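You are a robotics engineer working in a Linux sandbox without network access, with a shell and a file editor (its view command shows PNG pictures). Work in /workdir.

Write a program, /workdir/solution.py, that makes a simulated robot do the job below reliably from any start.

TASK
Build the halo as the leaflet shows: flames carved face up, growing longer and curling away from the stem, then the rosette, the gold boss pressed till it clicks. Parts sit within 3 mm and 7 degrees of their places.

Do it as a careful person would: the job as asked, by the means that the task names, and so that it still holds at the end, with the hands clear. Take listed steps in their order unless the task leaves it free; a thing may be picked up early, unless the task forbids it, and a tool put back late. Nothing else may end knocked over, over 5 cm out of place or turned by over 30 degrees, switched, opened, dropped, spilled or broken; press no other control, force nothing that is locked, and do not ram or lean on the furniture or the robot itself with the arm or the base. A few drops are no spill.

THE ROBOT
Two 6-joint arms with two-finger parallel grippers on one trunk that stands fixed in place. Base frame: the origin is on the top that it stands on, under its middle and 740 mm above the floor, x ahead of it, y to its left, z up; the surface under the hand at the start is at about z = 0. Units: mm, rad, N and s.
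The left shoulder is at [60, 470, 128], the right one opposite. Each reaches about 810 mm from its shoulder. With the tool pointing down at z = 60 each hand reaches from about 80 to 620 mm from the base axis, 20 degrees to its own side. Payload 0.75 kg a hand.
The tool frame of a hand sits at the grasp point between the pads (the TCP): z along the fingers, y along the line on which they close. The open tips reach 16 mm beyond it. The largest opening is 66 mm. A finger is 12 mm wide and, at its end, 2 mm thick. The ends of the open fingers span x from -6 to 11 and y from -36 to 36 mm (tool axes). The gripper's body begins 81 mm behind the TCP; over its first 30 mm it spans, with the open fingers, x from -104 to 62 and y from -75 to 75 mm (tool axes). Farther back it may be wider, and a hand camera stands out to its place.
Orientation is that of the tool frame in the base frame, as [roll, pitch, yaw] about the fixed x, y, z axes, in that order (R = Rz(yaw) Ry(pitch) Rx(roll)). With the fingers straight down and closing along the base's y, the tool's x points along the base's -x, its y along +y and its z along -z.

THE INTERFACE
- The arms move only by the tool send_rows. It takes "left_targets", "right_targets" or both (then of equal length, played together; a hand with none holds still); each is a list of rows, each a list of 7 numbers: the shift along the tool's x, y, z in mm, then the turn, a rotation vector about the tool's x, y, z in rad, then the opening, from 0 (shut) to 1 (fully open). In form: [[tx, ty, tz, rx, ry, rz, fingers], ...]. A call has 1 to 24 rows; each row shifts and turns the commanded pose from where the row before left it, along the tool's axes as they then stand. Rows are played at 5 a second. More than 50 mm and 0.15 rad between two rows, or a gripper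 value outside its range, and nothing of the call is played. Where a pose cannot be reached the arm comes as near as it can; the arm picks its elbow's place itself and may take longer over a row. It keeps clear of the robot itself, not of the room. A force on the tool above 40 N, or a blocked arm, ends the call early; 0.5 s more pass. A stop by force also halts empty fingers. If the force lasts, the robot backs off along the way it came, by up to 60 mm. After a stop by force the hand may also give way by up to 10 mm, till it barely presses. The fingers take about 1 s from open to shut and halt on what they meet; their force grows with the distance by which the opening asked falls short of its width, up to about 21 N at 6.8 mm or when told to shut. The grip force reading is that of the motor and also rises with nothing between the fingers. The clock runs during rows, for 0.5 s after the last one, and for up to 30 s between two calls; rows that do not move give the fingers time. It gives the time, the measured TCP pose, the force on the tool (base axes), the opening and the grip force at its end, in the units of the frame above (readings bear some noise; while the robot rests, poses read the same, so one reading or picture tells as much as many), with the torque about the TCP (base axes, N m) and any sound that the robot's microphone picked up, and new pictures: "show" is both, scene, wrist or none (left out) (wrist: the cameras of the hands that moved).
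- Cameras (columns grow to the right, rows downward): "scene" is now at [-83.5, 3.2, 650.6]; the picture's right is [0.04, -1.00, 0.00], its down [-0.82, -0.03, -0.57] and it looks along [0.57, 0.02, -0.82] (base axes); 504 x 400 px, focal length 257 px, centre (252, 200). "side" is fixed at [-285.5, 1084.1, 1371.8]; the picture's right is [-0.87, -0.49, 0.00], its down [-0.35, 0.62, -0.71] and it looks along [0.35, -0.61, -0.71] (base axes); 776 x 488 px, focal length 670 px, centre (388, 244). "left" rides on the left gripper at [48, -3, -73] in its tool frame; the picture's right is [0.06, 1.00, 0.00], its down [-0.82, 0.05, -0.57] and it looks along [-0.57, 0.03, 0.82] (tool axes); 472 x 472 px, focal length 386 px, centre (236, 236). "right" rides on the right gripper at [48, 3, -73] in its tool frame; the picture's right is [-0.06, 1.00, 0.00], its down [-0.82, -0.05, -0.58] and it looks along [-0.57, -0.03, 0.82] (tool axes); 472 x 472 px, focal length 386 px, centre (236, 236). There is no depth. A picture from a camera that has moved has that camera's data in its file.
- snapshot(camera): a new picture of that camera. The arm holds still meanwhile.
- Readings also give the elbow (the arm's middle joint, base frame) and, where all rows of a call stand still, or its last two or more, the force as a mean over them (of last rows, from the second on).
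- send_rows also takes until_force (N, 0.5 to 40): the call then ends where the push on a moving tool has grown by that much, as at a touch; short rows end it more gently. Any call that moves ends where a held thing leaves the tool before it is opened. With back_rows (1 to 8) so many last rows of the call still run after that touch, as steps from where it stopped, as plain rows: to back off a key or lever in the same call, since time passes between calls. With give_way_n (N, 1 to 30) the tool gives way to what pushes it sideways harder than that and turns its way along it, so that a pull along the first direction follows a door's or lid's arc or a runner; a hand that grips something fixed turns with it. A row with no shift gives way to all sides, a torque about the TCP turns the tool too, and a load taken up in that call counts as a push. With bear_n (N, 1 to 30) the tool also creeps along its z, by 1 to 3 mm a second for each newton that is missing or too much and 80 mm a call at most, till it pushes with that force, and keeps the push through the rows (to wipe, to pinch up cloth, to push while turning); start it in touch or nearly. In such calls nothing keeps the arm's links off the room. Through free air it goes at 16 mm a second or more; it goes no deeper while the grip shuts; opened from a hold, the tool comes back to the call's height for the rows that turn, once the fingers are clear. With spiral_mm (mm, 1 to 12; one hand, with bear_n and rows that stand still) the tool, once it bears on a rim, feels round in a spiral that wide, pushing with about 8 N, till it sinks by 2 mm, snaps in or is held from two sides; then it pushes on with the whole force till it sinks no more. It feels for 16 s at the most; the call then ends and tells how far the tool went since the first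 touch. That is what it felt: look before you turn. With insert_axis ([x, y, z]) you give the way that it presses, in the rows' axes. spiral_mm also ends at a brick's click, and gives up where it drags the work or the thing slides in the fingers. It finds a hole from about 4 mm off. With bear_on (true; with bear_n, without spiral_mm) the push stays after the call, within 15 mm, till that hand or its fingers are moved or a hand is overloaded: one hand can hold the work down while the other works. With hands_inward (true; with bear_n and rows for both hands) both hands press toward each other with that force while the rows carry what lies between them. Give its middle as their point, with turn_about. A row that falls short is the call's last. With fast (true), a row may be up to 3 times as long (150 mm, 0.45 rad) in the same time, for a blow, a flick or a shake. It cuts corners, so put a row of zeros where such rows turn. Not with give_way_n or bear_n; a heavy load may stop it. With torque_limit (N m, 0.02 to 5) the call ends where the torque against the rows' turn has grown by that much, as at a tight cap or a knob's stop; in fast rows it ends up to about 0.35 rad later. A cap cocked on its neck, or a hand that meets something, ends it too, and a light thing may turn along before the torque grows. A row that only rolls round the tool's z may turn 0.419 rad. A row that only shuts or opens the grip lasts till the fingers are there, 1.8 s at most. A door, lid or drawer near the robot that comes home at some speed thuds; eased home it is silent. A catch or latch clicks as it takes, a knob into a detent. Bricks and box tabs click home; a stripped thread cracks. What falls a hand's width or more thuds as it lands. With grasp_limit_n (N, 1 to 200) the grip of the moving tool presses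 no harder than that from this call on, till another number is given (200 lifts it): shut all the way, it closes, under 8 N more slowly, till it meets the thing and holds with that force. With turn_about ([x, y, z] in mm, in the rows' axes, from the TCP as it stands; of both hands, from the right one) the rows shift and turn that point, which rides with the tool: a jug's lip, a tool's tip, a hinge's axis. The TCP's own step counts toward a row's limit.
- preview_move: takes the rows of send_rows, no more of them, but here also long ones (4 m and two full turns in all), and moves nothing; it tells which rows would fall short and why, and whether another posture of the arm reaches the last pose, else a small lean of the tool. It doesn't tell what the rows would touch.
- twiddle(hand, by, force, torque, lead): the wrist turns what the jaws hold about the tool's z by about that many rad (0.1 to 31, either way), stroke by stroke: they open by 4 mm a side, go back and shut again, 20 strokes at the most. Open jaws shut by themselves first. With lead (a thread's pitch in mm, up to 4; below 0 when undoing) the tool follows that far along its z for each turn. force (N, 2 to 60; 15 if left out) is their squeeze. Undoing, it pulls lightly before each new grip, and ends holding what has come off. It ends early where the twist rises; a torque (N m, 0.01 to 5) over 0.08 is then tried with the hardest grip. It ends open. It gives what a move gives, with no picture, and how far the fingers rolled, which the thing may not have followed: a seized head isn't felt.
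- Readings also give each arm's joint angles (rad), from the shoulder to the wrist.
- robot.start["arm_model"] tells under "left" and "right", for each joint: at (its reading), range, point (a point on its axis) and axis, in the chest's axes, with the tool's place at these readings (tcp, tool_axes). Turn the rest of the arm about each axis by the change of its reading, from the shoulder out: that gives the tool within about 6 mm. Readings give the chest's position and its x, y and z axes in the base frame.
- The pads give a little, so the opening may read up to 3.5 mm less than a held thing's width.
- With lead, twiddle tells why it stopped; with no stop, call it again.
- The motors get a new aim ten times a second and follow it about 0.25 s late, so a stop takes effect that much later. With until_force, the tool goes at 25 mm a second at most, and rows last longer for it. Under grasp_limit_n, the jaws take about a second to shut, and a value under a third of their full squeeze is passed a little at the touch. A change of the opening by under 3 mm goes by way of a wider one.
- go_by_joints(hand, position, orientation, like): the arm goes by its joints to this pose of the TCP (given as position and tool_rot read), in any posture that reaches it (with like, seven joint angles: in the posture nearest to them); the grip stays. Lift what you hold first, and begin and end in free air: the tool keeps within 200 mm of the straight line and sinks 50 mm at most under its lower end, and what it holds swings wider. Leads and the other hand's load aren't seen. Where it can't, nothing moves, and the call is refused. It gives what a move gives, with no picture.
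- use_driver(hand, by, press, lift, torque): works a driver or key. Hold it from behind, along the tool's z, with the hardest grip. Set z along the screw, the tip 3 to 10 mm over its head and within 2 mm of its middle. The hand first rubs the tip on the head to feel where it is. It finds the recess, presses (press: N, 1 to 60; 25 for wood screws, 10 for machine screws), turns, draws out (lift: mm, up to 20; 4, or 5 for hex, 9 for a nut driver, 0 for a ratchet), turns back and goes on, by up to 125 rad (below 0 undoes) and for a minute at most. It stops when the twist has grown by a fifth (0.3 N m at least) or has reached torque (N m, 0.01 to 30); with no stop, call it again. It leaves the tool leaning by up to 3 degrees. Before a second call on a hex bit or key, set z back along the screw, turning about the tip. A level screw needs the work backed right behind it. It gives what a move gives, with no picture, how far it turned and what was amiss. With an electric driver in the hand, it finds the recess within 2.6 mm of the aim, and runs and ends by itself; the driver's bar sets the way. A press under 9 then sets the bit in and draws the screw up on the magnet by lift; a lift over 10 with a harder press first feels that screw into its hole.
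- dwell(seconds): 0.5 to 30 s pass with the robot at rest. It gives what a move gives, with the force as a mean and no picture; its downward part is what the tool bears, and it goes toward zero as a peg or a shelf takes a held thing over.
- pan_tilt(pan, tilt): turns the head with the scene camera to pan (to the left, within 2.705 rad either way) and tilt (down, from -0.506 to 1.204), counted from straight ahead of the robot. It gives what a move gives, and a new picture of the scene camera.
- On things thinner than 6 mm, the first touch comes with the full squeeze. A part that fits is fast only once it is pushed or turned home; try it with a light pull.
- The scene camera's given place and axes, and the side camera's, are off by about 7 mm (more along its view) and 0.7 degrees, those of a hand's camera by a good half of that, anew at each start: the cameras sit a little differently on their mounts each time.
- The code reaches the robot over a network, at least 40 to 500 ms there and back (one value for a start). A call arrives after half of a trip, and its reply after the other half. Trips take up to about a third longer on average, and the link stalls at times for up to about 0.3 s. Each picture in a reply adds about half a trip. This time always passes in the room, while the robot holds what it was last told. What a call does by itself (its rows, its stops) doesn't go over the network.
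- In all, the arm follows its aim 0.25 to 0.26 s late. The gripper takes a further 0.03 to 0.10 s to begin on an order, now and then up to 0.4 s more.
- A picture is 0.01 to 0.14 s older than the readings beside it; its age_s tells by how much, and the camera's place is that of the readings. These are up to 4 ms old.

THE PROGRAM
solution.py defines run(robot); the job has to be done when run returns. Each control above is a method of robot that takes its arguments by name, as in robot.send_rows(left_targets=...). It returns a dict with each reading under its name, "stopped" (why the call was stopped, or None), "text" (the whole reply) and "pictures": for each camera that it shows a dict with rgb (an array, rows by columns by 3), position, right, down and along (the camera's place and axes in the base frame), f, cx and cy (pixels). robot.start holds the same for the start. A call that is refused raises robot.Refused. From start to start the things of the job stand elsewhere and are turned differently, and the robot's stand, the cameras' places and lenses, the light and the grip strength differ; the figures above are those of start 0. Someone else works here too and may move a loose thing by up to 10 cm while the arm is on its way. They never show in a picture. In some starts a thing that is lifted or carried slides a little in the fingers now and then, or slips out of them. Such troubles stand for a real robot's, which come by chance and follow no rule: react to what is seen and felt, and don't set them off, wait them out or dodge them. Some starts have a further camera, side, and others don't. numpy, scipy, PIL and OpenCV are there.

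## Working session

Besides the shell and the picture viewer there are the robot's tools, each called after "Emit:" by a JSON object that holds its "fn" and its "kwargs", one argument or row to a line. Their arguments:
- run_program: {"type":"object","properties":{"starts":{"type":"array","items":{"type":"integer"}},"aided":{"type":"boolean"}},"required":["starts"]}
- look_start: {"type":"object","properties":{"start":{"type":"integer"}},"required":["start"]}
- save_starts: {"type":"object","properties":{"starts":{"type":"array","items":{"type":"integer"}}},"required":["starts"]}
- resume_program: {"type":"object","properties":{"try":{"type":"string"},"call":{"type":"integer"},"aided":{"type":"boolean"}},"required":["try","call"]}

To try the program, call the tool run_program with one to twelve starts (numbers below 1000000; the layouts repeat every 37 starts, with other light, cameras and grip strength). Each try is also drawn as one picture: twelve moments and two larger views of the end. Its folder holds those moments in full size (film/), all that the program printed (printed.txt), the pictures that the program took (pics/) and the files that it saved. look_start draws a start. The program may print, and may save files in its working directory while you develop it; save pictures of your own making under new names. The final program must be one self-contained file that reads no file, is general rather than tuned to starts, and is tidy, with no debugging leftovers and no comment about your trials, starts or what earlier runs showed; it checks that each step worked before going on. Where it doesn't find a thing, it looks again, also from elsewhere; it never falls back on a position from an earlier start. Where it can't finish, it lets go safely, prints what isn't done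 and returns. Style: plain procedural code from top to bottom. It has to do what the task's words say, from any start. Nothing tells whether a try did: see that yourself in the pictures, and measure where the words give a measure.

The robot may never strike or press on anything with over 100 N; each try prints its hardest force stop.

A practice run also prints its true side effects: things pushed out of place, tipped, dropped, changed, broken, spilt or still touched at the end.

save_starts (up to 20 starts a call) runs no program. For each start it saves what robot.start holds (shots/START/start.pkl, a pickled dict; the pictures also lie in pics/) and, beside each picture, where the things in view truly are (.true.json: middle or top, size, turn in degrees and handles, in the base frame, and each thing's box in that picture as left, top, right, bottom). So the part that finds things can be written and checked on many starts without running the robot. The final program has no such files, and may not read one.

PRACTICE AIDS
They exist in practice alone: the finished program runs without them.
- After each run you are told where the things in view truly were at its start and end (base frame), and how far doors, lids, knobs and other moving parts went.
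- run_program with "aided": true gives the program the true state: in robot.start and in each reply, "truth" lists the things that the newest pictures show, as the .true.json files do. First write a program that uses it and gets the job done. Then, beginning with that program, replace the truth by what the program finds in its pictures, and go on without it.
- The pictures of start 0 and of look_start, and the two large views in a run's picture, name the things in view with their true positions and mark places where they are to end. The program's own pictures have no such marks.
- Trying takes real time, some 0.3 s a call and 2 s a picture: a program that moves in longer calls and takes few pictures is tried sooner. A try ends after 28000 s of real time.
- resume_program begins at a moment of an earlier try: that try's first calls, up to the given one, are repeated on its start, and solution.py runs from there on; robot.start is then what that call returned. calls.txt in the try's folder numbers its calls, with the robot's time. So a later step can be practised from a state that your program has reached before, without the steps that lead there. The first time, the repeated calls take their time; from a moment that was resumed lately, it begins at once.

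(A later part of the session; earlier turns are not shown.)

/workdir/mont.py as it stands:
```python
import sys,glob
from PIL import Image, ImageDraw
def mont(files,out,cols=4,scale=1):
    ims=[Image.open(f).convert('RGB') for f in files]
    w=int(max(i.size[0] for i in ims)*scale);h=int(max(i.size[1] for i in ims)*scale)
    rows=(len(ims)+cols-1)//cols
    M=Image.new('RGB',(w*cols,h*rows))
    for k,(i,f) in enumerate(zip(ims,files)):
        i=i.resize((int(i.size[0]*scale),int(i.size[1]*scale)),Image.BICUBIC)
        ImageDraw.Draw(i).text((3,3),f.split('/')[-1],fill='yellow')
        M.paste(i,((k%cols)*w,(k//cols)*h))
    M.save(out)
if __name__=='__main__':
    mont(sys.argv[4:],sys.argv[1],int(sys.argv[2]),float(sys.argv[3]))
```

```bash
cd /workdir && F=""; for s in 200 201 202 203 204 205 206 207 208 209 210 211; do F="$F $(ls runs/040_start$s/pics/*.png | grep -v scene | tail -1)"; done; python3 mont.py v/m.png 4 0.9 $F; echo $F; sed -n 240,520p solution.py
```

```text
runs/040_start200/pics/471_right.png runs/040_start201/pics/402_right.png runs/040_start202/pics/429_right.png runs/040_start203/pics/398_right.png runs/040_start204/pics/418_right.png runs/040_start205/pics/473_right.png runs/040_start206/pics/464_right.png runs/040_start207/pics/385_left.png runs/040_start208/pics/457_left.png runs/040_start209/pics/439_right.png runs/040_start210/pics/461_right.png runs/040_start211/pics/406_right.png

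SIDE = {'left': 1, 'right': -1}
SHOULDER = {hand: np.array([60., 470 * side, 128]) for hand, side in SIDE.items()}
UPPER_ARM, FOREARM, WRIST, CRANK = 305.9, 300.0, 199.7, 0.1974
JOINT_LOW = np.array([-3.0, -1.8, 0.5, -1.5, 0.2, -2.94])
JOINT_HIGH = np.array([3.0, 1.2, 3.05, 1.5, 2.18, 2.94])
DOWN = np.diag([-1., 1, -1, 1])     # tool pointing down
TIP = shift(3.5, 0, 16)             # between the fingertips, in the tool frame
FULL_OPENING = 66
TRAVEL_HEIGHT = 62                  # of the fingertips
HAND_SHAPE = np.array([(x, side * y, z) for x, y, z in (
    (-2, 30, 16), (9, 30, 16), (3, 10, 16), (-15, 48, -20), (15, 48, -20), (-22, 70, -60), (0, 72, -60), (22, 70, -60),
    (62, 12, -75), (40, 30, -80), (62, 12, -111), (-60, 25, -100), (-104, 12, -111), (-104, 12, -150),
    (50, 50, -200), (-50, 50, -200)) for side in (1, -1)])
BODY_SHAPE = HAND_SHAPE[HAND_SHAPE[:, 2] < -50]
ELBOW_SHAPE = [(-18, -42, 315), (-18, 42, 315)]     # the back corners of the upper arm


def forward(hand, q):
    return (frame(SHOULDER[hand]) @ rz(q[0]) @ ry(q[1] + CRANK) @ shift(0, 0, UPPER_ARM) @ ry(q[2] - CRANK)
            @ shift(0, 0, FOREARM) @ rz(q[3]) @ ry(q[4]) @ rz(q[5]) @ shift(0, 0, WRIST))


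def inverse(hand, pose):
    w = pose[:3, 3] - WRIST * pose[:3, 2] - SHOULDER[hand]
    waist = np.arctan2(w[1], w[0])
    elbow = np.arccos(np.clip((w @ w - UPPER_ARM ** 2 - FOREARM ** 2) / (2 * UPPER_ARM * FOREARM), -1, 1))
    up = (np.arctan2(np.hypot(w[0], w[1]), w[2])
          - np.arctan2(FOREARM * np.sin(elbow), UPPER_ARM + FOREARM * np.cos(elbow)))
    m = (rz(waist) @ ry(up + elbow)).T @ pose
    return np.array([waist, up - CRANK, elbow + CRANK, np.arctan2(m[1, 2], m[0, 2]),
                     np.arccos(np.clip(m[2, 2], -1, 1)), np.arctan2(m[2, 1], -m[2, 0])])


def tool_at(hand, q):
    """Where the tool truly is when the joints read q."""
    return forward(hand, q + ARM[hand]['calibration'][:6])


def tool(hand):
    return tool_at(hand, ARM[hand]['q'])


def joints_for(hand, pose):
    return inverse(hand, pose) - ARM[hand]['calibration'][:6]


def mount(hand, calibration=None):
    """The hand camera's pose in the tool frame."""
    c = ARM[hand]['calibration'] if calibration is None else calibration
    return ARM[hand]['mount'] @ frame(c[6:9], turn(c[9:]))


def azimuth(hand, point):
    return np.arctan2(point[1] - SHOULDER[hand][1], point[0] - SHOULDER[hand][0])


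def read_pose(reply, hand):
    return frame(reply[hand + '_position'], Rotation.from_euler('xyz', reply[hand + '_tool_rot']).as_matrix())


def camera_pose(picture):
    return frame(picture['position'], np.array([picture['right'], picture['down'], picture['along']]).T)


def opening(hand):
    return ROOM['reply'][hand + '_opening']


def push_on(hand):
    """The upward force on the tool."""
    return ROOM['reply'][hand + '_wrist_force'][2]


def off_shoulders(points):
    return np.hypot(points[..., 0] - SHOULDER['left'][0], abs(points[..., 1]) - SHOULDER['left'][1])


def clearance(points):
    """How far points keep off the mast, the shoulders, the walls and the leaning leaflets; all must be above ground."""
    x, y, z = points.T
    mast = np.hypot(x + 0.3 * np.maximum(z - 95, 0), y) - np.interp(z, (20, 40), (54, 32))
    shoulder = off_shoulders(points) - np.interp(z, (100, 135), (101, 62))
    behind = np.minimum(np.interp(y, *ROOM['foot']) + 0.5 * z, ROOM['back wall']) - x - 8
    return min(mast.min(), shoulder.min(), behind.min(), y.min() - ROOM['right wall'] - 8, 10 * (z.min() + 9))


def leeway(hand, q):
    """How many mm the arm has to spare at these joint angles; below zero where it may not take them."""
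    elbow = apply(frame(SHOULDER[hand]) @ rz(q[0]) @ ry(q[1]), ELBOW_SHAPE)
    joints = min((q - JOINT_LOW).min(), (JOINT_HIGH - q).min(), SIDE[hand] * q[0] + 2, 1 - SIDE[hand] * q[0])
    body = apply(forward(hand, q), BODY_SHAPE)      # where the robot itself believes the gripper's body to be
    return min(joints / 0.015, elbow[:, 1].min() - ROOM['right wall'], clearance(apply(tool_at(hand, q), HAND_SHAPE)),
               clearance(body + [0, 0, 4]) + 2, body[:, 2].min())


def raised(pose):
    return lifted(pose, max(0, TRAVEL_HEIGHT - (pose @ TIP)[2, 3]))


def reaches(hand, pose, spare=0):
    """Whether the tool can come down to a pose from the travel height."""
    q = joints_for(hand, pose)
    return (leeway(hand, q) > spare and leeway(hand, joints_for(hand, raised(pose))) > spare
            and all(abs(q - barred).max() > 0.07 for barred in ARM[hand]['barred']))


def note(hand, reply):
    """Takes in a reply: where the arm is, and whether the boss was last heard to snap home or to pop loose."""
    ROOM['reply'], ARM[hand]['q'] = reply, inverse(hand, read_pose(reply, hand))
    heard = str(reply.get('heard'))
    home, loosened = max(heard.rfind('snap'), heard.rfind('click')), heard.rfind('pop')
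    if home != loosened:
        ROOM['clicked'] = home > loosened


def send(hand, aims, still=2, look=False, **options):
    """Plays joint aims as rows of tool steps. Tells whether all of them were played."""
    arm = ARM[hand]
    poses = [forward(hand, q) for q in [arm['aim'], *aims]]
    steps = [twist(inv(a) @ b).tolist() for a, b in zip(poses, poses[1:])] + [[0.] * 6] * still
    rows = [step + [min(arm['grip'] / FULL_OPENING, 1.)] for step in steps]
    arm['aim'], complete = ([arm['aim'], *aims])[-1], True
    while rows and complete:
        show = 'wrist' if look and len(rows) <= 24 else 'none'
        reply = ROOM['robot'].send_rows(**{hand + '_targets': rows[:24]}, show=show, **options)
        rows, complete = rows[24:], not reply['stopped'] and 'out of reach' not in reply['text']
        note(hand, reply)
    if hand in reply.get('pictures', {}):
        arm['q'] = inverse(hand, camera_pose(reply['pictures'][hand]) @ inv(arm['mount']))
    if 'out of reach' in reply['text']:
        arm['barred'].append(arm['aim'])
    if not complete:
        arm['aim'] = arm['q']
    return complete


def set_grip(hand, width, look=False):
    ARM[hand]['grip'] = float(width)
    return send(hand, [], still=5, look=look)


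def line(hand, start, end, step):
    """Joint angles for a sweep of the tool about the shoulder; the wrist rolls evenly, never through its end stop."""
    ends = []
    for q in (start, end):
        pose = forward(hand, q)
        bearing, radius = azimuth(hand, pose[:3, 3]), norm((pose[:3, 3] - SHOULDER[hand])[:2])
        lean = twist(pose @ rz(q[0] - q[5]) @ DOWN)[3:]
        ends.append(np.r_[bearing, radius, pose[2, 3], lean, q[5] - q[0]])
    change, apart = ends[1] - ends[0], gap(forward(hand, start), forward(hand, end))
    count = int(max(norm(apart[:3]) / step, norm(apart[3:]) / 0.12, abs(change[6]) / 0.12)) + 1
    between = [ends[0] + change * k / count for k in range(1, count)]
    return [inverse(hand, frame(apply(flat(*SHOULDER[hand][:2], v[0]), (v[1], 0, v[2])), turn(v[3:6]))
                    @ DOWN @ rz(v[6])) for v in between] + [end]


def slack(q, sense):
    """How far the aim of each joint has to lead it, for friction and weight, when it moves in this sense."""
    load = 6.29 * np.sin(q[1] + CRANK) + 3.81 * np.sin(q[1] + q[2])
    return np.where(sense > 0, [2.5, 5 - 1.6 * load, 3.5, 1.5, 3, 4], [-2, -3 - 4 * load, -11, -1.5, -8, -4]) / 1000


def drive(hand, path, **options):
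    """Takes the joints along a path, each aim leading by its joint's slack, and eases into the end."""
    arm = ARM[hand]
    before, end = [arm['q'], *path][-2:]
    length = norm(gap(forward(hand, before), forward(hand, end)) * [1, 1, 1, 200, 200, 200])
    path = path[:-1] + [end + (before - end) * left / length for left in (12, 5, 1.5) if left < 0.7 * length] + [end]
    aim, reached, aims = arm['aim'], arm['q'], []
    for q in path:
        change = q - reached
        moving = abs(change) > 0.0015
        new = np.where(moving, q + slack(q, change), aim)
        reached = np.where(moving, q, reached)
        step = gap(forward(hand, new), forward(hand, aim))
        count = int(max(norm(step[:3]) / 47, norm(step[3:]) / 0.14)) + 1
        aims += [aim + (new - aim) * (k + 1) / count for k in range(count)]
        aim = new
    complete = send(hand, aims, **options)
    return complete


def move(hand, pose, step=15, **options):
    return drive(hand, line(hand, ARM[hand]['q'], joints_for(hand, pose), step), **options)


def drawn_in(hand, q):
    """The joint angles with the tool drawn towards the shoulder, if it is far out."""
    pose = forward(hand, q)
    outward = (pose[:3, 3] - SHOULDER[hand]) * [1, 1, 0]
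    return inverse(hand, frame(outward * (min(340 / norm(outward), 1) - 1)) @ pose)


def route(hand, start, end, step):
    """The way between two raised poses: straight if that is clear, else the best one over the open table."""
    near, far = drawn_in(hand, start), drawn_in(hand, end)
    routes, costs = [[start, end], [start, near, end], [start, far, end], [start, near, far, end]], []
    for x, y in ((280, 120), (330, 270)):
        hub = joints_for(hand, shift(x, SIDE[hand] * y, TRAVEL_HEIGHT + 20) @ DOWN)
        turning = [np.r_[hub[:5], start[5]], np.r_[hub[:5], end[5]]]
        routes += [[start, *turning, end], [start, near, *turning, far, end]]
    enough = min(leeway(hand, start), leeway(hand, end), 8) - 1
    for stops in routes:
        path = [q for a, b in zip(stops, stops[1:]) for q in line(hand, a, b, 12)]
        costs.append(sum(max(0, enough - leeway(hand, q)) for q in path) + len(path) / 20)
        if costs[0] < len(path) / 20 + 1 and len(costs) == 1:
            break
    stops = routes[np.argmin(costs)]
    return [q for a, b in zip(stops, stops[1:]) for q in line(hand, a, b, step)]


def travel(hand, pose, **options):
    """Goes up, across and down to a pose, after parking the other hand."""
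    arm, other = ARM[hand], 'left' if hand == 'right' else 'right'
    if not ARM[other]['parked']:
        park(other)
    if arm['parked']:
        renew_aim(hand)
    arm['parked'] = False
    up, above = joints_for(hand, raised(tool(hand))), joints_for(hand, raised(pose))
    path = line(hand, arm['q'], up, 15) + route(hand, up, above, 42 if arm['hold'] is None else 30)
    if raised(pose)[2, 3] > pose[2, 3] + 1:
        path += [above] + line(hand, above, joints_for(hand, pose), 15)
    return drive(hand, path, **options)


def park(hand):
    """Takes a hand up and aside, clear of the work and of the head camera's view."""
    other = 'left' if hand == 'right' else 'right'
    was_parked, ARM[other]['parked'] = ARM[other]['parked'], True
    travel(hand, shift(320, 450 * SIDE[hand], 230) @ DOWN, still=0)
    ARM[hand]['parked'], ARM[other]['parked'] = True, was_parked


def renew_aim(hand):
    """Tells the arm its aim outright: stops reset it, and steps that are added up let it drift."""
    arm = ARM[hand]
    pose = forward(hand, arm['aim'])
    reply = ROOM['robot'].go_by_joints(hand=hand, position=pose[:3, 3].tolist(),
                                       orientation=Rotation.from_matrix(pose[:3, :3]).as_euler('xyz').tolist(),
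                                       like=list(ROOM['reply'][hand + '_joint angles']))
    note(hand, reply)


def stir(hand, pose, width, calm=0, **options):
    """Eases the tool to a pose while the wrist stirs by so many mm, after some calm rows, to work past friction."""
    q = joints_for(hand, pose)
    start = ARM[hand]['aim']
    end = q + 0.6 * slack(q, np.ones(6)) + 0.4 * slack(q, -np.ones(6)) - [0, 0, 0.004, 0, 0, 0]
    aims, rows = [], 15 + calm
    for row in range(1, rows + 1):
        size = width / WRIST * np.interp(row, (calm, calm + 3, rows - 4, rows), (0, 1, 1, 0))
        circling = np.array([0, 0, 0, np.sin(1.2 * row), np.sin(0.85 * row), np.sin(row + 1)])
        aims.append(start + (end - start) * min(1, row / 8) + size * circling)
    return send(hand, aims, still=0, **options)


# ---------------------------------------------------------------- pictures

def tones(colours):
    """How red and how yellow colours are, whatever their brightness."""
    red, green, blue = np.moveaxis(colours, -1, 0)
    return (red - green) / (red + green + 12), (green - blue) / (green + blue + 12)


def warmth(view, colours):
    """How far colours are from the table's towards those of the part sought; any part's, if none is."""
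    red, yellow = [tone - table for tone, table in zip(tones(colours), view['table'])]
    yellow = yellow + (colours[..., :2].min(-1) - 150).clip(0, 60) / 400    # strong light washes the yellow out
    if view['sought'] == ROSETTE:
        return 1.25 * yellow - np.maximum(red - 0.27, 0)
    if view['sought'] == BOSS:
        return yellow - 0.6 * np.maximum(red, 0)
    return np.maximum(red, yellow) - view['stain']


def tuned(view, name, stain=0):
    """The same view, with the colours of this part standing out, even from ground that is stained so much."""
    view = dict(view, sought=name and PART[name]['real'], stain=stain)
    return dict(view, warmth=warmth(view, view['smooth']))
```

View /workdir/v/m.png

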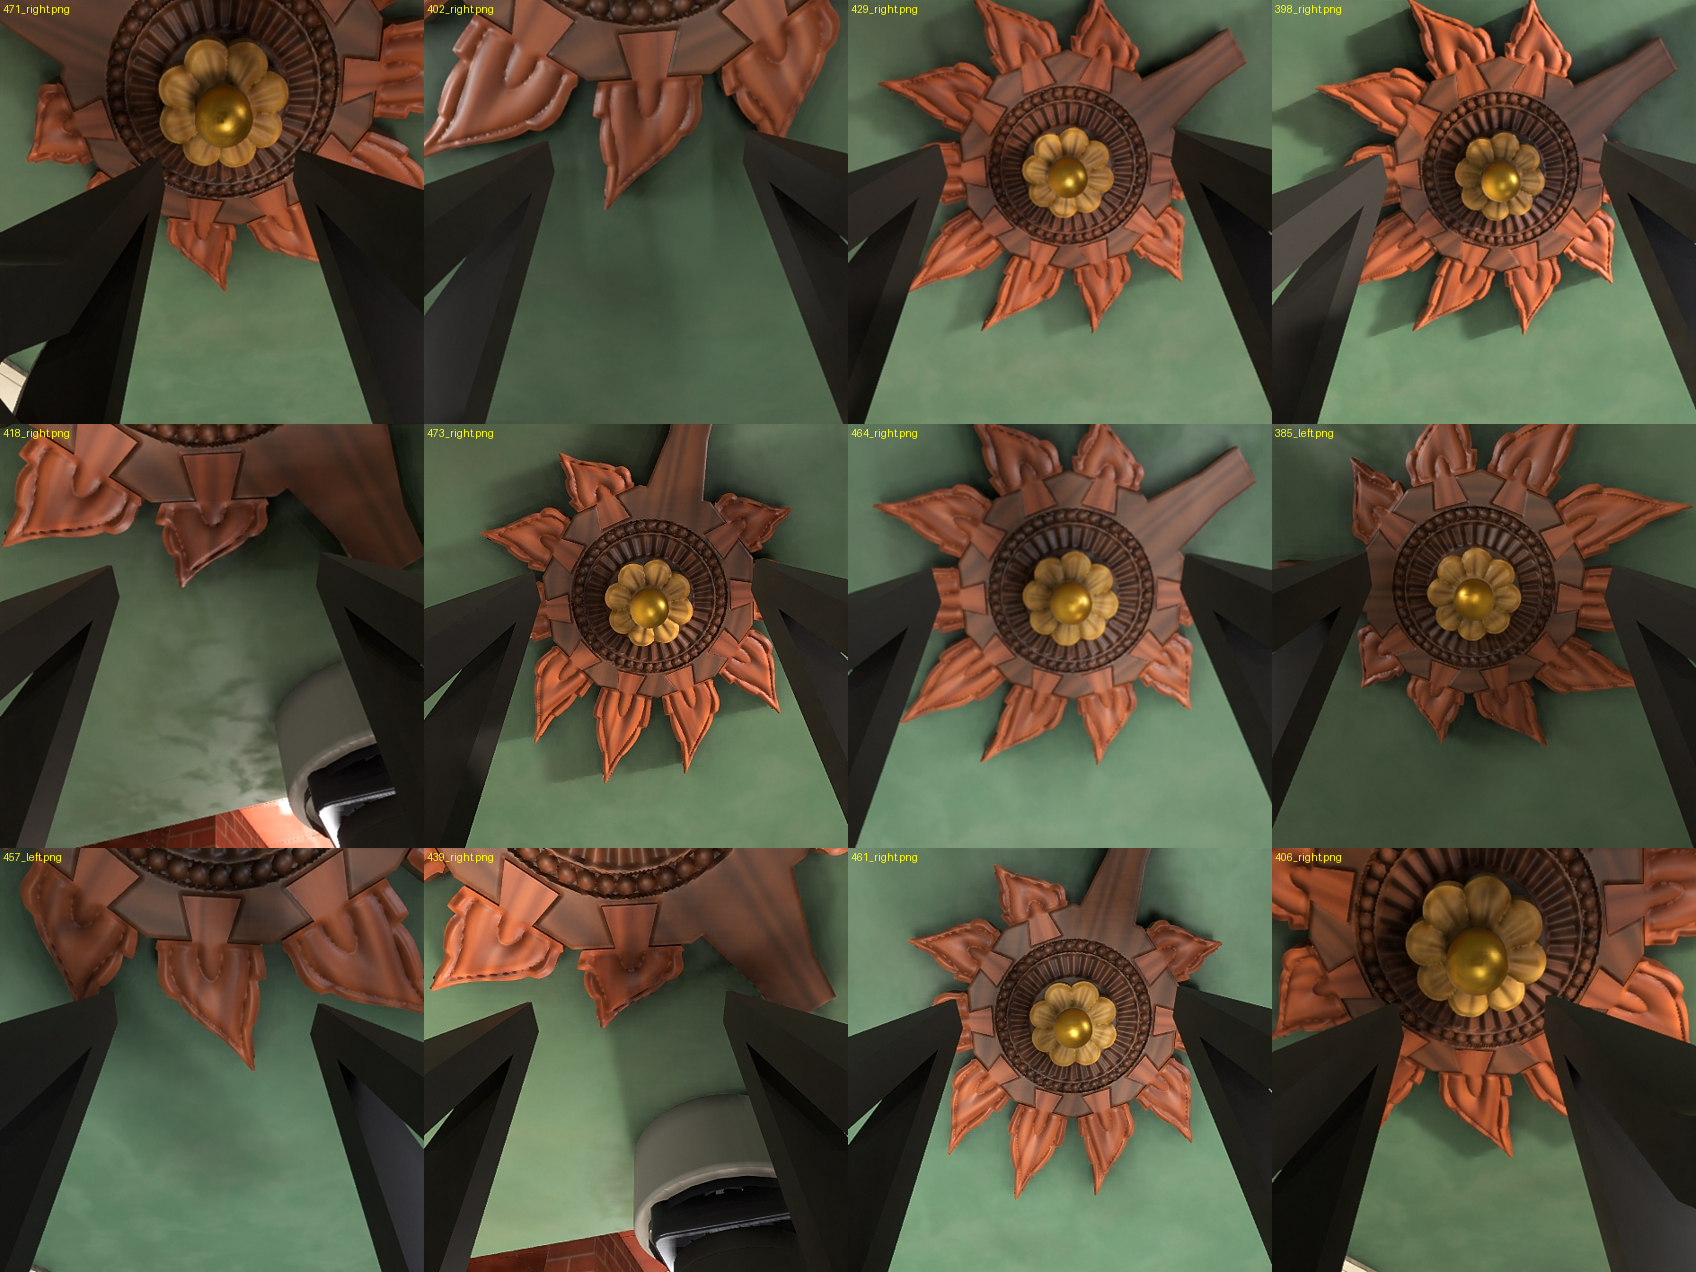

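```bash
cd /workdir && cp solution.py solution_040.py && cp -r p p_old40 && grep -n "insert\|pick \|   off" runs/039_start119/log.txt | head -120 | cut -c1-175
```

```text
169:## 38 pick boss left [-0.0 -3.5 19.5 | -0.0 -0.0 -90.0]
191:## 44 pick disc right [-3.0 1.7 36.0 | 0.0 0.0 150.0]
282:## 78 pick disc left [-3.0 1.7 36.0 | 0.0 0.0 150.0]
335:## 99 pick disc left [-3.5 0.0 36.0 | 0.0 0.0 180.0]
359:## 110 pick crown flame right [24.3 -2.2 20.6 | 7.8 34.3 -2.4]
389:## 122 pick crown flame right [16.0 0.0 18.5 | 0.0 0.0 0.0]
401:## 127 insert crown flame right
409:   off 0 L [0.7 0.8 19.3 | 0.0 -0.0 0.0] out -0.2 bias [ 0.5 -0.1 -0.2] grasp [2.0 0.4 0.5 | -0.0 0.1 0.1]
413:   off 1 P [-3.1 -0.7 15.8 | -0.2 0.8 -0.3] out -1.5 bias [ 0.5 -0.1 -0.2] grasp [2.0 0.5 0.8 | -0.0 0.8 0.0]
417:   off 2 L [-1.8 -1.4 15.9 | 0.2 0.7 -0.1] out -0.1 bias [-0.2  0.2 -0.2] grasp [2.0 0.4 1.1 | -0.0 1.6 0.2]
421:   off 3 L [-2.3 -1.3 16.0 | 0.2 2.3 0.3] out -0.5 bias [-1.   0.6 -0.2] grasp [1.8 0.3 1.8 | 0.0 3.7 0.5]
425:   off 4 L [-0.8 -1.8 16.3 | 0.1 5.8 0.5] out 0.9 bias [-1.7  0.5 -0.2] grasp [1.6 -0.0 3.8 | -0.1 9.4 1.4]
429:   off 5 P [-0.2 -1.0 16.4 | 0.3 11.7 1.6] out 0.6 bias [-2.   0.4 -0.2] grasp [1.8 -0.7 8.0 | 0.2 21.2 3.3]
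433:## 136 insert crown flame right
466:## 146 pick crown flame right [16.0 0.0 18.5 | 0.0 0.0 0.0]
477:## 150 insert crown flame right
485:   off 0 L [1.7 -0.5 21.7 | -0.3 -0.4 0.2] out 1.5 bias [ 0.3 -0.9 -1.4] grasp [0.5 0.6 0.2 | 0.1 0.5 -0.3]
487:   off 1 L [0.5 0.2 20.9 | -0.2 -0.1 0.0] out 0.2 bias [ 0.5 -1.  -2.3] grasp [0.5 0.6 0.2 | 0.1 0.5 -0.3]
491:   off 2 P [-2.4 -0.6 15.5 | -0.3 0.9 0.3] out -1.1 bias [ 0.5 -1.  -2.3] grasp [0.5 0.6 0.7 | -0.0 1.8 -0.2]
495:   off 3 L [-2.2 -1.6 16.1 | -0.0 6.0 1.2] out -0.1 bias [-0.4 -0.7 -2.3] grasp [0.2 0.2 2.7 | -0.0 7.7 0.9]
499:   off 4 L [-1.3 -0.9 16.3 | 0.0 8.7 1.8] out -0.1 bias [-0.9 -0.5 -2.3] grasp [0.1 -0.4 5.7 | -0.0 16.2 2.6]
503:## 158 insert crown flame right
535:## 168 pick crown flame right [16.0 0.0 18.5 | 0.0 0.0 0.0]
546:## 172 insert crown flame right
554:   off 0 L [0.7 -0.6 22.4 | -0.3 -0.2 0.1] out 0.9 bias [-0.1 -0.4 -1.7] grasp [0.4 0.6 -0.1 | 0.1 0.3 -0.0]
558:   off 1 P [-3.4 0.9 16.0 | 0.0 0.3 -0.2] out -2.9 bias [-0.1 -0.4 -1.7] grasp [0.4 0.6 0.0 | 0.1 0.6 -0.1]
562:   off 2 L [-2.3 1.0 16.2 | 0.2 0.0 0.1] out -2.2 bias [-0.2  0.4 -1.7] grasp [0.4 0.6 0.0 | 0.1 0.6 -0.0]
566:   off 3 L [-1.0 -1.0 18.4 | -0.3 -0.1 0.0] out 0.1 bias [-0.9  0.6 -2.3] grasp [0.4 0.6 0.1 | 0.1 0.7 -0.0]
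568:   off 4 L [1.8 0.8 18.7 | 0.1 -0.2 -0.2] out 0.5 bias [-0.1  0.  -2.2] grasp [0.4 0.6 0.1 | 0.1 0.7 -0.0]
570:   off 5 L [1.8 0.1 18.6 | -0.1 -0.2 0.1] out 1.0 bias [ 0.5 -0.7 -1.9] grasp [0.4 0.6 0.1 | 0.1 0.7 -0.0]
572:   off 6 L [1.3 0.6 17.9 | 0.0 -0.2 0.1] out 0.4 bias [ 1.1 -1.1 -1.4] grasp [0.4 0.6 0.1 | 0.1 0.7 -0.0]
576:   off 7 P [-2.2 -1.3 15.8 | -0.4 2.6 0.7] out -0.4 bias [ 1.1 -1.1 -1.4] grasp [0.2 0.4 1.0 | -0.0 3.3 0.5]
580:   off 8 L [-2.4 -1.3 16.7 | 0.2 11.5 2.0] out -0.5 bias [ 0.2 -0.6 -1.4] grasp [-0.0 -0.3 4.9 | -0.1 14.5 2.3]
584:## 184 insert crown flame right
616:## 194 pick crown flame right [16.0 0.0 18.5 | 0.0 0.0 0.0]
627:## 198 insert crown flame right
635:   off 0 L [0.3 -0.3 21.8 | -0.1 -0.3 -0.2] out 0.4 bias [-0.1 -0.2 -1.4] grasp [1.7 0.2 -0.5 | 0.1 -0.0 0.7]
639:   off 1 P [-2.0 -1.6 16.6 | -0.6 -0.4 0.2] out -0.0 bias [-0.1 -0.2 -1.4] grasp [1.7 0.2 -0.5 | -0.0 -0.1 0.8]
643:   off 2 L [-2.0 -1.3 20.5 | -0.2 -0.2 0.1] out -0.3 bias [-1.1  0.3 -2.8] grasp [1.7 0.2 -0.5 | -0.0 -0.1 0.8]
645:   off 3 L [0.3 -0.0 20.7 | -0.1 0.1 -0.0] out 0.2 bias [-1.1  0.2 -3.7] grasp [1.7 0.2 -0.5 | -0.0 -0.1 0.8]
649:   off 4 P [-1.1 -1.4 15.2 | -0.4 -0.0 -0.3] out 0.4 bias [-1.1  0.2 -3.7] grasp [1.7 0.2 -0.4 | -0.0 0.1 0.8]
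653:   off 5 P [-0.3 -2.1 14.8 | -0.5 0.4 0.1] out 1.4 bias [-1.7 -0.1 -3.7] grasp [1.6 0.2 -0.2 | -0.0 0.7 0.8]
657:   off 6 P [0.4 -2.2 15.7 | -0.5 11.7 1.4] out 1.9 bias [-2.3 -0.7 -3.7] grasp [1.2 -0.5 3.9 | -0.2 12.6 2.5]
662:   off 7 L [-0.3 0.0 13.9 | 0.9 9.7 0.4] out -0.2 bias [-2.3 -0.6 -3.7] grasp [1.2 -0.7 8.6 | 0.2 22.0 3.4]
666:## 209 insert crown flame right
699:## 219 pick crown flame right [16.0 0.0 18.5 | 0.0 0.0 0.0]
710:## 223 insert crown flame right
718:   off 0 L [-0.2 -0.8 20.0 | -0.2 -0.1 -0.2] out 0.5 bias [-0.4 -0.1 -0.5] grasp [1.3 0.6 -0.3 | 0.1 -0.1 -0.1]
722:   off 1 P [-2.4 0.5 15.4 | -0.1 -0.0 -0.2] out -1.9 bias [-0.4 -0.1 -0.5] grasp [1.3 0.5 -0.3 | 0.1 -0.1 -0.1]
726:   off 2 L [-1.4 -0.1 16.4 | -0.1 -0.2 0.0] out -0.9 bias [-0.7  0.3 -0.5] grasp [1.3 0.5 -0.2 | 0.1 -0.0 -0.1]
730:   off 3 P [-1.2 -0.0 14.7 | -0.2 -0.2 0.1] out -0.7 bias [-0.9  0.6 -0.5] grasp [1.3 0.5 -0.2 | 0.1 0.1 -0.0]
734:   off 4 P [-1.1 -0.1 14.8 | -0.3 0.7 0.3] out -0.7 bias [-1.2  0.9 -0.5] grasp [1.2 0.5 0.1 | 0.1 1.0 0.1]
738:   off 5 P [-0.0 -0.4 15.8 | 0.0 11.4 1.9] out 0.3 bias [-1.3  0.9 -0.5] grasp [0.8 -0.2 4.1 | 0.1 12.5 2.0]
743:   off 6 P [-1.1 0.6 14.2 | 1.1 9.0 0.8] out -1.1 bias [-1.3  1.3 -0.5] grasp [0.7 -0.5 8.5 | 0.7 21.2 3.0]
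747:## 233 insert crown flame right
780:## 243 pick crown flame right [16.0 0.0 18.5 | 0.0 0.0 0.0]
791:## 247 insert crown flame right
799:   off 0 L [2.1 0.1 21.1 | -0.5 -0.4 0.0] out 1.2 bias [ 0.7 -0.8 -1. ] grasp [-0.2 0.6 -0.1 | -0.3 0.7 -0.3]
801:   off 1 L [1.4 0.4 20.8 | -0.3 -0.3 0.0] out 0.5 bias [ 1.2 -1.3 -1.9] grasp [-0.2 0.6 -0.1 | -0.3 0.7 -0.3]
803:   off 2 L [-0.4 0.1 20.3 | -0.1 -0.0 0.0] out -0.3 bias [ 1.2 -1.1 -2.5] grasp [-0.2 0.6 -0.1 | -0.3 0.7 -0.3]
807:   off 3 P [-3.3 -0.3 15.4 | -0.4 0.0 -0.2] out -1.8 bias [ 1.2 -1.1 -2.5] grasp [-0.2 0.6 -0.1 | -0.5 0.7 -0.4]
811:   off 4 L [-1.6 -1.0 18.0 | -0.2 -0.3 0.1] out -0.2 bias [ 0.3 -0.7 -3.4] grasp [-0.2 0.6 -0.1 | -0.4 0.8 -0.3]
813:   off 5 L [-0.2 0.1 18.1 | 0.0 -0.1 -0.2] out -0.3 bias [ 0.3 -0.6 -2.9] grasp [-0.2 0.6 -0.1 | -0.4 0.8 -0.3]
817:   off 6 P [-3.2 -0.5 15.5 | -0.2 0.1 -0.2] out -1.5 bias [ 0.3 -0.6 -2.9] grasp [-0.2 0.6 -0.0 | -0.4 0.8 -0.3]
821:   off 7 L [-1.8 0.1 16.9 | 0.2 -0.1 -0.0] out -1.2 bias [-0.  -0.1 -2.9] grasp [-0.2 0.6 -0.0 | -0.4 0.9 -0.3]
825:   off 8 P [-1.4 -1.9 15.5 | -0.1 1.7 0.1] out 0.7 bias [-0.9 -0.1 -2.9] grasp [-0.3 0.6 0.6 | -0.1 2.8 -0.3]
829:   off 9 L [-0.7 -1.9 16.3 | 0.2 12.3 1.6] out 1.2 bias [-1.5 -0.3 -2.9] grasp [-0.6 0.1 4.8 | 0.0 14.7 1.2]
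833:## 260 insert crown flame right
866:## 270 pick crown flame right [16.0 0.0 18.5 | 0.0 0.0 0.0]
877:## 274 insert crown flame right
885:   off 0 L [1.2 0.3 22.2 | -0.2 -0.3 0.2] out 0.5 bias [ 0.5 -0.4 -1.6] grasp [1.3 0.4 -0.6 | 0.2 0.0 0.2]
887:   off 1 L [0.9 -0.2 20.1 | -0.4 -0.3 0.1] out 0.7 bias [ 0.7 -0.8 -2.1] grasp [1.3 0.4 -0.6 | 0.2 0.0 0.2]
891:   off 2 P [-3.1 0.7 15.2 | -0.3 -0.0 -0.0] out -2.4 bias [ 0.7 -0.8 -2.1] grasp [1.3 0.4 -0.5 | 0.1 0.1 0.3]
895:   off 3 L [-2.2 -0.1 17.5 | -0.2 -0.4 0.4] out -1.2 bias [-0.   0.1 -2.8] grasp [1.4 0.4 -0.6 | 0.1 -0.2 0.4]
897:   off 4 L [-0.7 0.2 20.3 | -0.0 0.0 -0.3] out -0.6 bias [-0.1  0.4 -3.4] grasp [1.4 0.4 -0.6 | 0.1 -0.2 0.4]
901:   off 5 P [-2.7 -0.6 15.2 | -0.1 0.1 -0.3] out -1.2 bias [-0.1  0.4 -3.4] grasp [1.4 0.4 -0.5 | 0.1 -0.0 0.4]
905:   off 6 L [-2.3 -0.9 16.3 | -0.1 0.2 0.1] out -0.7 bias [-0.9  0.9 -3.4] grasp [1.4 0.4 -0.5 | 0.1 0.1 0.4]
909:   off 7 L [-0.7 -1.3 16.1 | -0.3 -0.1 -0.2] out 0.6 bias [-1.4  0.8 -3.4] grasp [1.4 0.4 -0.5 | 0.1 0.1 0.4]
913:   off 8 P [-1.6 0.3 15.7 | 0.1 7.4 0.8] out -1.3 bias [-1.6  1.3 -3.4] grasp [1.0 -0.0 2.1 | 0.2 7.5 1.4]
917:   off 9 P [0.4 0.1 10.3 | 0.3 7.5 0.4] out 0.1 bias [-1.6  1.3 -3.4] grasp [0.9 -0.4 4.7 | 0.0 14.8 2.7]
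922:   off 10 P [0.3 -0.1 3.9 | 0.5 2.9 0.1] out 0.3 bias [-1.6  1.3 -3.4] grasp [1.1 -0.6 6.6 | 0.8 17.6 3.0]
927:   off 11 P [0.7 -0.3 3.1 | -0.2 -0.9 -0.3] out 0.6 bias [-1.6  1.3 -3.4] grasp [1.1 -0.5 6.3 | 0.9 17.2 2.9]
932:   off 12 P [-0.7 0.1 3.9 | -1.6 -0.1 -0.6] out -0.5 bias [-1.6  1.3 -3.4] grasp [0.0 -0.3 7.4 | -0.3 17.4 2.7]
937:   off 13 P [0.7 -0.1 3.1 | 0.9 -0.8 0.3] out 0.5 bias [-1.6  1.3 -3.4] grasp [1.0 -0.5 6.3 | 1.0 17.0 2.8]
942:   off 14 P [-1.1 0.2 4.0 | -2.2 -0.5 -0.2] out -0.8 bias [-1.6  1.3 -3.4] grasp [-0.3 -0.3 7.4 | -0.6 17.2 2.7]
947:   off 15 P [-0.7 0.2 4.0 | -0.8 -0.3 0.2] out -0.6 bias [-1.6  1.3 -3.4] grasp [0.0 -0.3 7.3 | -0.7 17.2 2.7]
961:## 297 pick left long flame left [16.0 -1.2 18.5 | 0.0 0.0 0.0]
974:## 303 insert left long flame left
982:   off 0 L [0.0 0.5 21.7 | 0.4 0.2 -0.3] out 0.4 bias [ 0.1  0.2 -1.4] grasp [-0.3 0.7 2.0 | 1.0 1.2 -0.8]
986:   off 1 P [-1.0 1.2 15.7 | 0.6 0.4 0.3] out 1.6 bias [ 0.1  0.2 -1.4] grasp [-0.3 0.7 2.0 | 1.3 1.2 -0.7]
990:   off 2 P [-1.1 0.4 15.8 | 0.2 1.0 -0.1] out 0.9 bias [-0.2  0.5 -1.4] grasp [-0.4 0.6 2.2 | 1.2 1.8 -0.4]
994:   off 3 P [0.0 0.1 15.3 | 0.4 1.3 -0.2] out 0.1 bias [-0.2  0.5 -1.4] grasp [-0.4 0.5 2.4 | 1.2 2.5 -0.1]
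998:   off 4 P [0.2 -0.1 14.1 | -0.1 0.3 0.1] out -0.2 bias [-0.1  0.4 -1.4] grasp [-0.4 0.5 2.4 | 1.1 2.6 -0.0]
1002:   off 5 P [0.3 0.2 12.9 | 0.3 0.6 0.1] out 0.0 bias [-0.1  0.4 -1.4] grasp [-0.4 0.5 2.5 | 1.1 2.8 0.1]
1006:   off 6 P [0.3 0.2 10.1 | 0.1 0.2 0.2] out -0.0 bias [-0.1  0.4 -1.4] grasp [-0.4 0.5 2.5 | 1.1 2.8 0.1]
1010:   off 7 P [0.2 0.2 8.2 | 0.4 0.5 -0.3] out 0.0 bias [-0.1  0.4 -1.4] grasp [-0.4 0.4 2.5 | 1.1 2.8 0.2]
1014:   off 8 P [0.1 0.1 5.9 | 0.5 0.3 -0.4] out -0.0 bias [-0.1  0.4 -1.4] grasp [-0.4 0.4 2.4 | 1.2 2.8 0.2]
1018:   off 9 P [0.3 0.0 2.7 | -0.4 -0.5 -0.3] out -0.1 bias [-0.1  0.4 -1.4] grasp [-0.4 0.4 2.2 | 0.5 1.9 0.2]
1022:   off 10 P [0.1 0.2 -0.2 | 0.7 0.4 -0.2] out 0.1 bias [-0.1  0.4 -1.4] grasp [-0.4 0.3 2.1 | 0.7 1.7 0.4]
1037:## 322 pick right long flame right [16.0 1.2 18.5 | 0.0 0.0 0.0]
1050:## 328 insert right long flame right
1058:   off 0 L [0.2 1.3 18.6 | 0.1 -0.1 -0.0] out -0.1 bias [ 0.6 -0.1  0.2] grasp [1.3 0.4 -0.5 | -0.8 -0.2 -0.4]
1060:   off 1 L [-0.2 0.9 19.8 | 0.1 0.0 0.1] out -0.4 bias [ 1.1 -0.1 -0.2] grasp [1.3 0.4 -0.5 | -0.8 -0.2 -0.4]
1064:   off 2 P [-1.9 -1.8 16.2 | 0.0 2.3 -1.4] out -1.4 bias [ 1.1 -0.1 -0.2] grasp [1.1 0.8 0.2 | -0.4 2.3 -1.4]
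1068:   off 3 L [-0.9 -2.0 16.5 | 0.1 3.2 -1.2] out -0.4 bias [ 0.4  0.3 -0.2] grasp [0.9 1.1 1.1 | -0.3 5.6 -2.6]
1072:   off 4 L [0.1 -2.2 16.2 | 0.1 1.2 -0.5] out 0.6 bias [-0.4  0.3 -0.2] grasp [0.9 1.2 1.5 | -0.2 6.8 -3.0]
1076:   off 5 P [0.2 -1.9 16.2 | -0.2 3.4 -0.7] out 0.7 bias [-1.1  0.3 -0.2] grasp [0.8 1.5 2.7 | 0.1 11.0 -3.9]
1080:   off 6 P [0.0 -1.5 16.2 | -0.5 3.3 -0.9] out 0.4 bias [-1.6  0.3 -0.2] grasp [0.7 1.7 3.9 | -0.1 14.8 -4.6]
1084:## 338 insert right long flame right
1116:## 349 pick right long flame right [16.0 1.2 18.5 | 0.0 0.0 0.0]
1128:## 354 insert right long flame right
1136:   off 0 L [0.8 1.4 22.5 | 0.1 -0.2 0.2] out 0.5 bias [ 0.6 -0.4 -1.8] grasp [2.4 0.5 0.6 | -0.6 -0.2 -0.2]
1138:   off 1 L [1.0 1.0 19.4 | 0.1 -0.3 0.3] out 0.8 bias [ 1.1 -1.  -2. ] grasp [2.4 0.5 0.6 | -0.6 -0.2 -0.2]
1140:   off 2 L [0.3 0.3 18.3 | 0.2 -0.2 0.0] out 0.2 bias [ 1.2 -1.1 -1.6] grasp [2.4 0.5 0.6 | -0.6 -0.2 -0.2]
1144:   off 3 P [-1.5 -2.8 15.8 | -0.3 0.6 -1.9] out -0.8 bias [ 1.2 -1.1 -1.6] grasp [2.3 0.9 0.8 | -0.5 0.8 -1.6]
1148:   off 4 L [-1.1 -3.8 16.3 | 0.3 2.4 -1.0] out -0.2 bias [-0.1 -0.7 -1.6] grasp [2.2 1.1 1.5 | -0.0 3.1 -2.3]
1152:   off 5 L [-0.5 -3.3 16.3 | 0.1 2.5 -1.0] out 0.3 bias [-1.2 -0.4 -1.6] grasp [2.1 1.3 2.2 | 0.4 5.5 -3.0]
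1156:   off 6 L [-0.2 -2.1 16.4 | -0.4 1.0 -0.7] out 0.3 bias [-2.  -0.3 -1.6] grasp [2.0 1.4 2.4 | 0.4 6.2 -3.2]
1160:   off 7 P [-0.2 -1.8 16.2 | -0.5 1.2 -0.4] out 0.2 bias [-2.6 -0.2 -1.6] grasp [2.0 1.5 2.8 | 0.5 7.7 -3.5]
1164:   off 8 P [0.0 -0.8 16.4 | -1.0 7.5 -1.8] out 0.2 bias [-2.8 -0.2 -1.6] grasp [1.9 1.8 5.2 | 0.1 15.4 -4.7]
```

```bash
cd /workdir && cat > /tmp/td.py <<'E'
import glob,re,numpy as np
rows=[]
for d in sorted(glob.glob('runs/03[4-9]_start*')):
    try: L=open(d+'/log.txt').read().split('\n')
    except: continue
    cur=None;T=[]
    for l in L:
        m=re.match(r'## \d+ insert (.*) (left|right)$',l)
        if m: cur=dict(name=m[1],hand=m[2],steps=[],run=d);T.append(cur)
        m=re.match(r'\s+off (\d+) (\w) \[(.*?)\] out (\S+)',l)
        if m and cur: cur['steps'].append((m[2],[float(x) for x in m[3].replace('|','').split()],float(m[4])))
    for i,t in enumerate(T):
        if 'flame' not in t['name']: continue
        P=[k for k,s in enumerate(t['steps']) if s[0]=='P']
        if not P: continue
        k=P[0];s=t['steps'][k];b=t['steps'][k-1]
        retry=i>0 and T[i-1]['name']==t['name']
        rows.append((t['run'][5:],t['name'],t['hand'],retry,np.array(s[1][:3]),np.array(b[1][:3]),s[2],t['steps'][-1][1][2]<8.8,len(t['steps'])))
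print(len(rows))
first=[r for r in rows if not r[3]];re_=[r for r in rows if r[3]]
print('first ok',np.mean([r[7] for r in first]),len(first),'retry ok',np.mean([r[7] for r in re_]),len(re_))
for lo,hi in((0,.5),(.5,1),(1,1.5),(1.5,2),(2,3),(3,9)):
    S=[r for r in rows if lo<=np.hypot(*r[4][:2])<hi];print(lo,hi,len(S),'ok %.2f'%np.mean([r[7] for r in S]),'steps %.1f'%np.mean([r[8] for r in S]))
# correlation between consecutive touch-downs of same part
A=[];B=[]
for a,b in zip(rows,rows[1:]):
    if a[0]==b[0] and a[1]==b[1] and a[2]==b[2]: A.append(a[4][:2]);B.append(b[4][:2])
A=np.array(A);B=np.array(B);print(len(A),'slope',(A*B).sum()/(A*A).sum(),'rms before',np.sqrt((B**2).sum(1).mean()),'after .7',np.sqrt(((B-.7*A)**2).sum(1).mean()),'after .5',np.sqrt(((B-.5*A)**2).sum(1).mean()))
from collections import Counter
c=Counter((r[0],r[1]) for r in rows);print(sorted(Counter(c.values()).items()));print([(k,v) for k,v in c.items() if v>2])
E
python3 /tmp/td.py
```

```text
379
first ok 0.875 248 retry ok 0.5419847328244275 131
0 0.5 55 ok 0.93 steps 8.6
0.5 1 88 ok 0.88 steps 9.3
1 1.5 82 ok 0.80 steps 10.0
1.5 2 67 ok 0.72 steps 9.3
2 3 64 ok 0.56 steps 10.5
3 9 23 ok 0.43 steps 11.8
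86 slope 0.7388165202463899 rms before 2.144191721729865 after .7 1.4457829616138873 after .5 1.531680943156213
[(1, 259), (2, 25), (3, 3), (4, 2), (5, 1), (7, 1), (41, 1)]
[(('035_start23', 'crown flame'), 41), (('035_start32', 'crown flame'), 3), (('035_start34', 'right long flame'), 3), (('037_start113', 'right short flame'), 4), (('038_start115', 'crown flame'), 3), (('038_start118', 'right tiny flame'), 5), (('039_start119', 'crown flame'), 7), (('039_start119', 'right long flame'), 4)]
```

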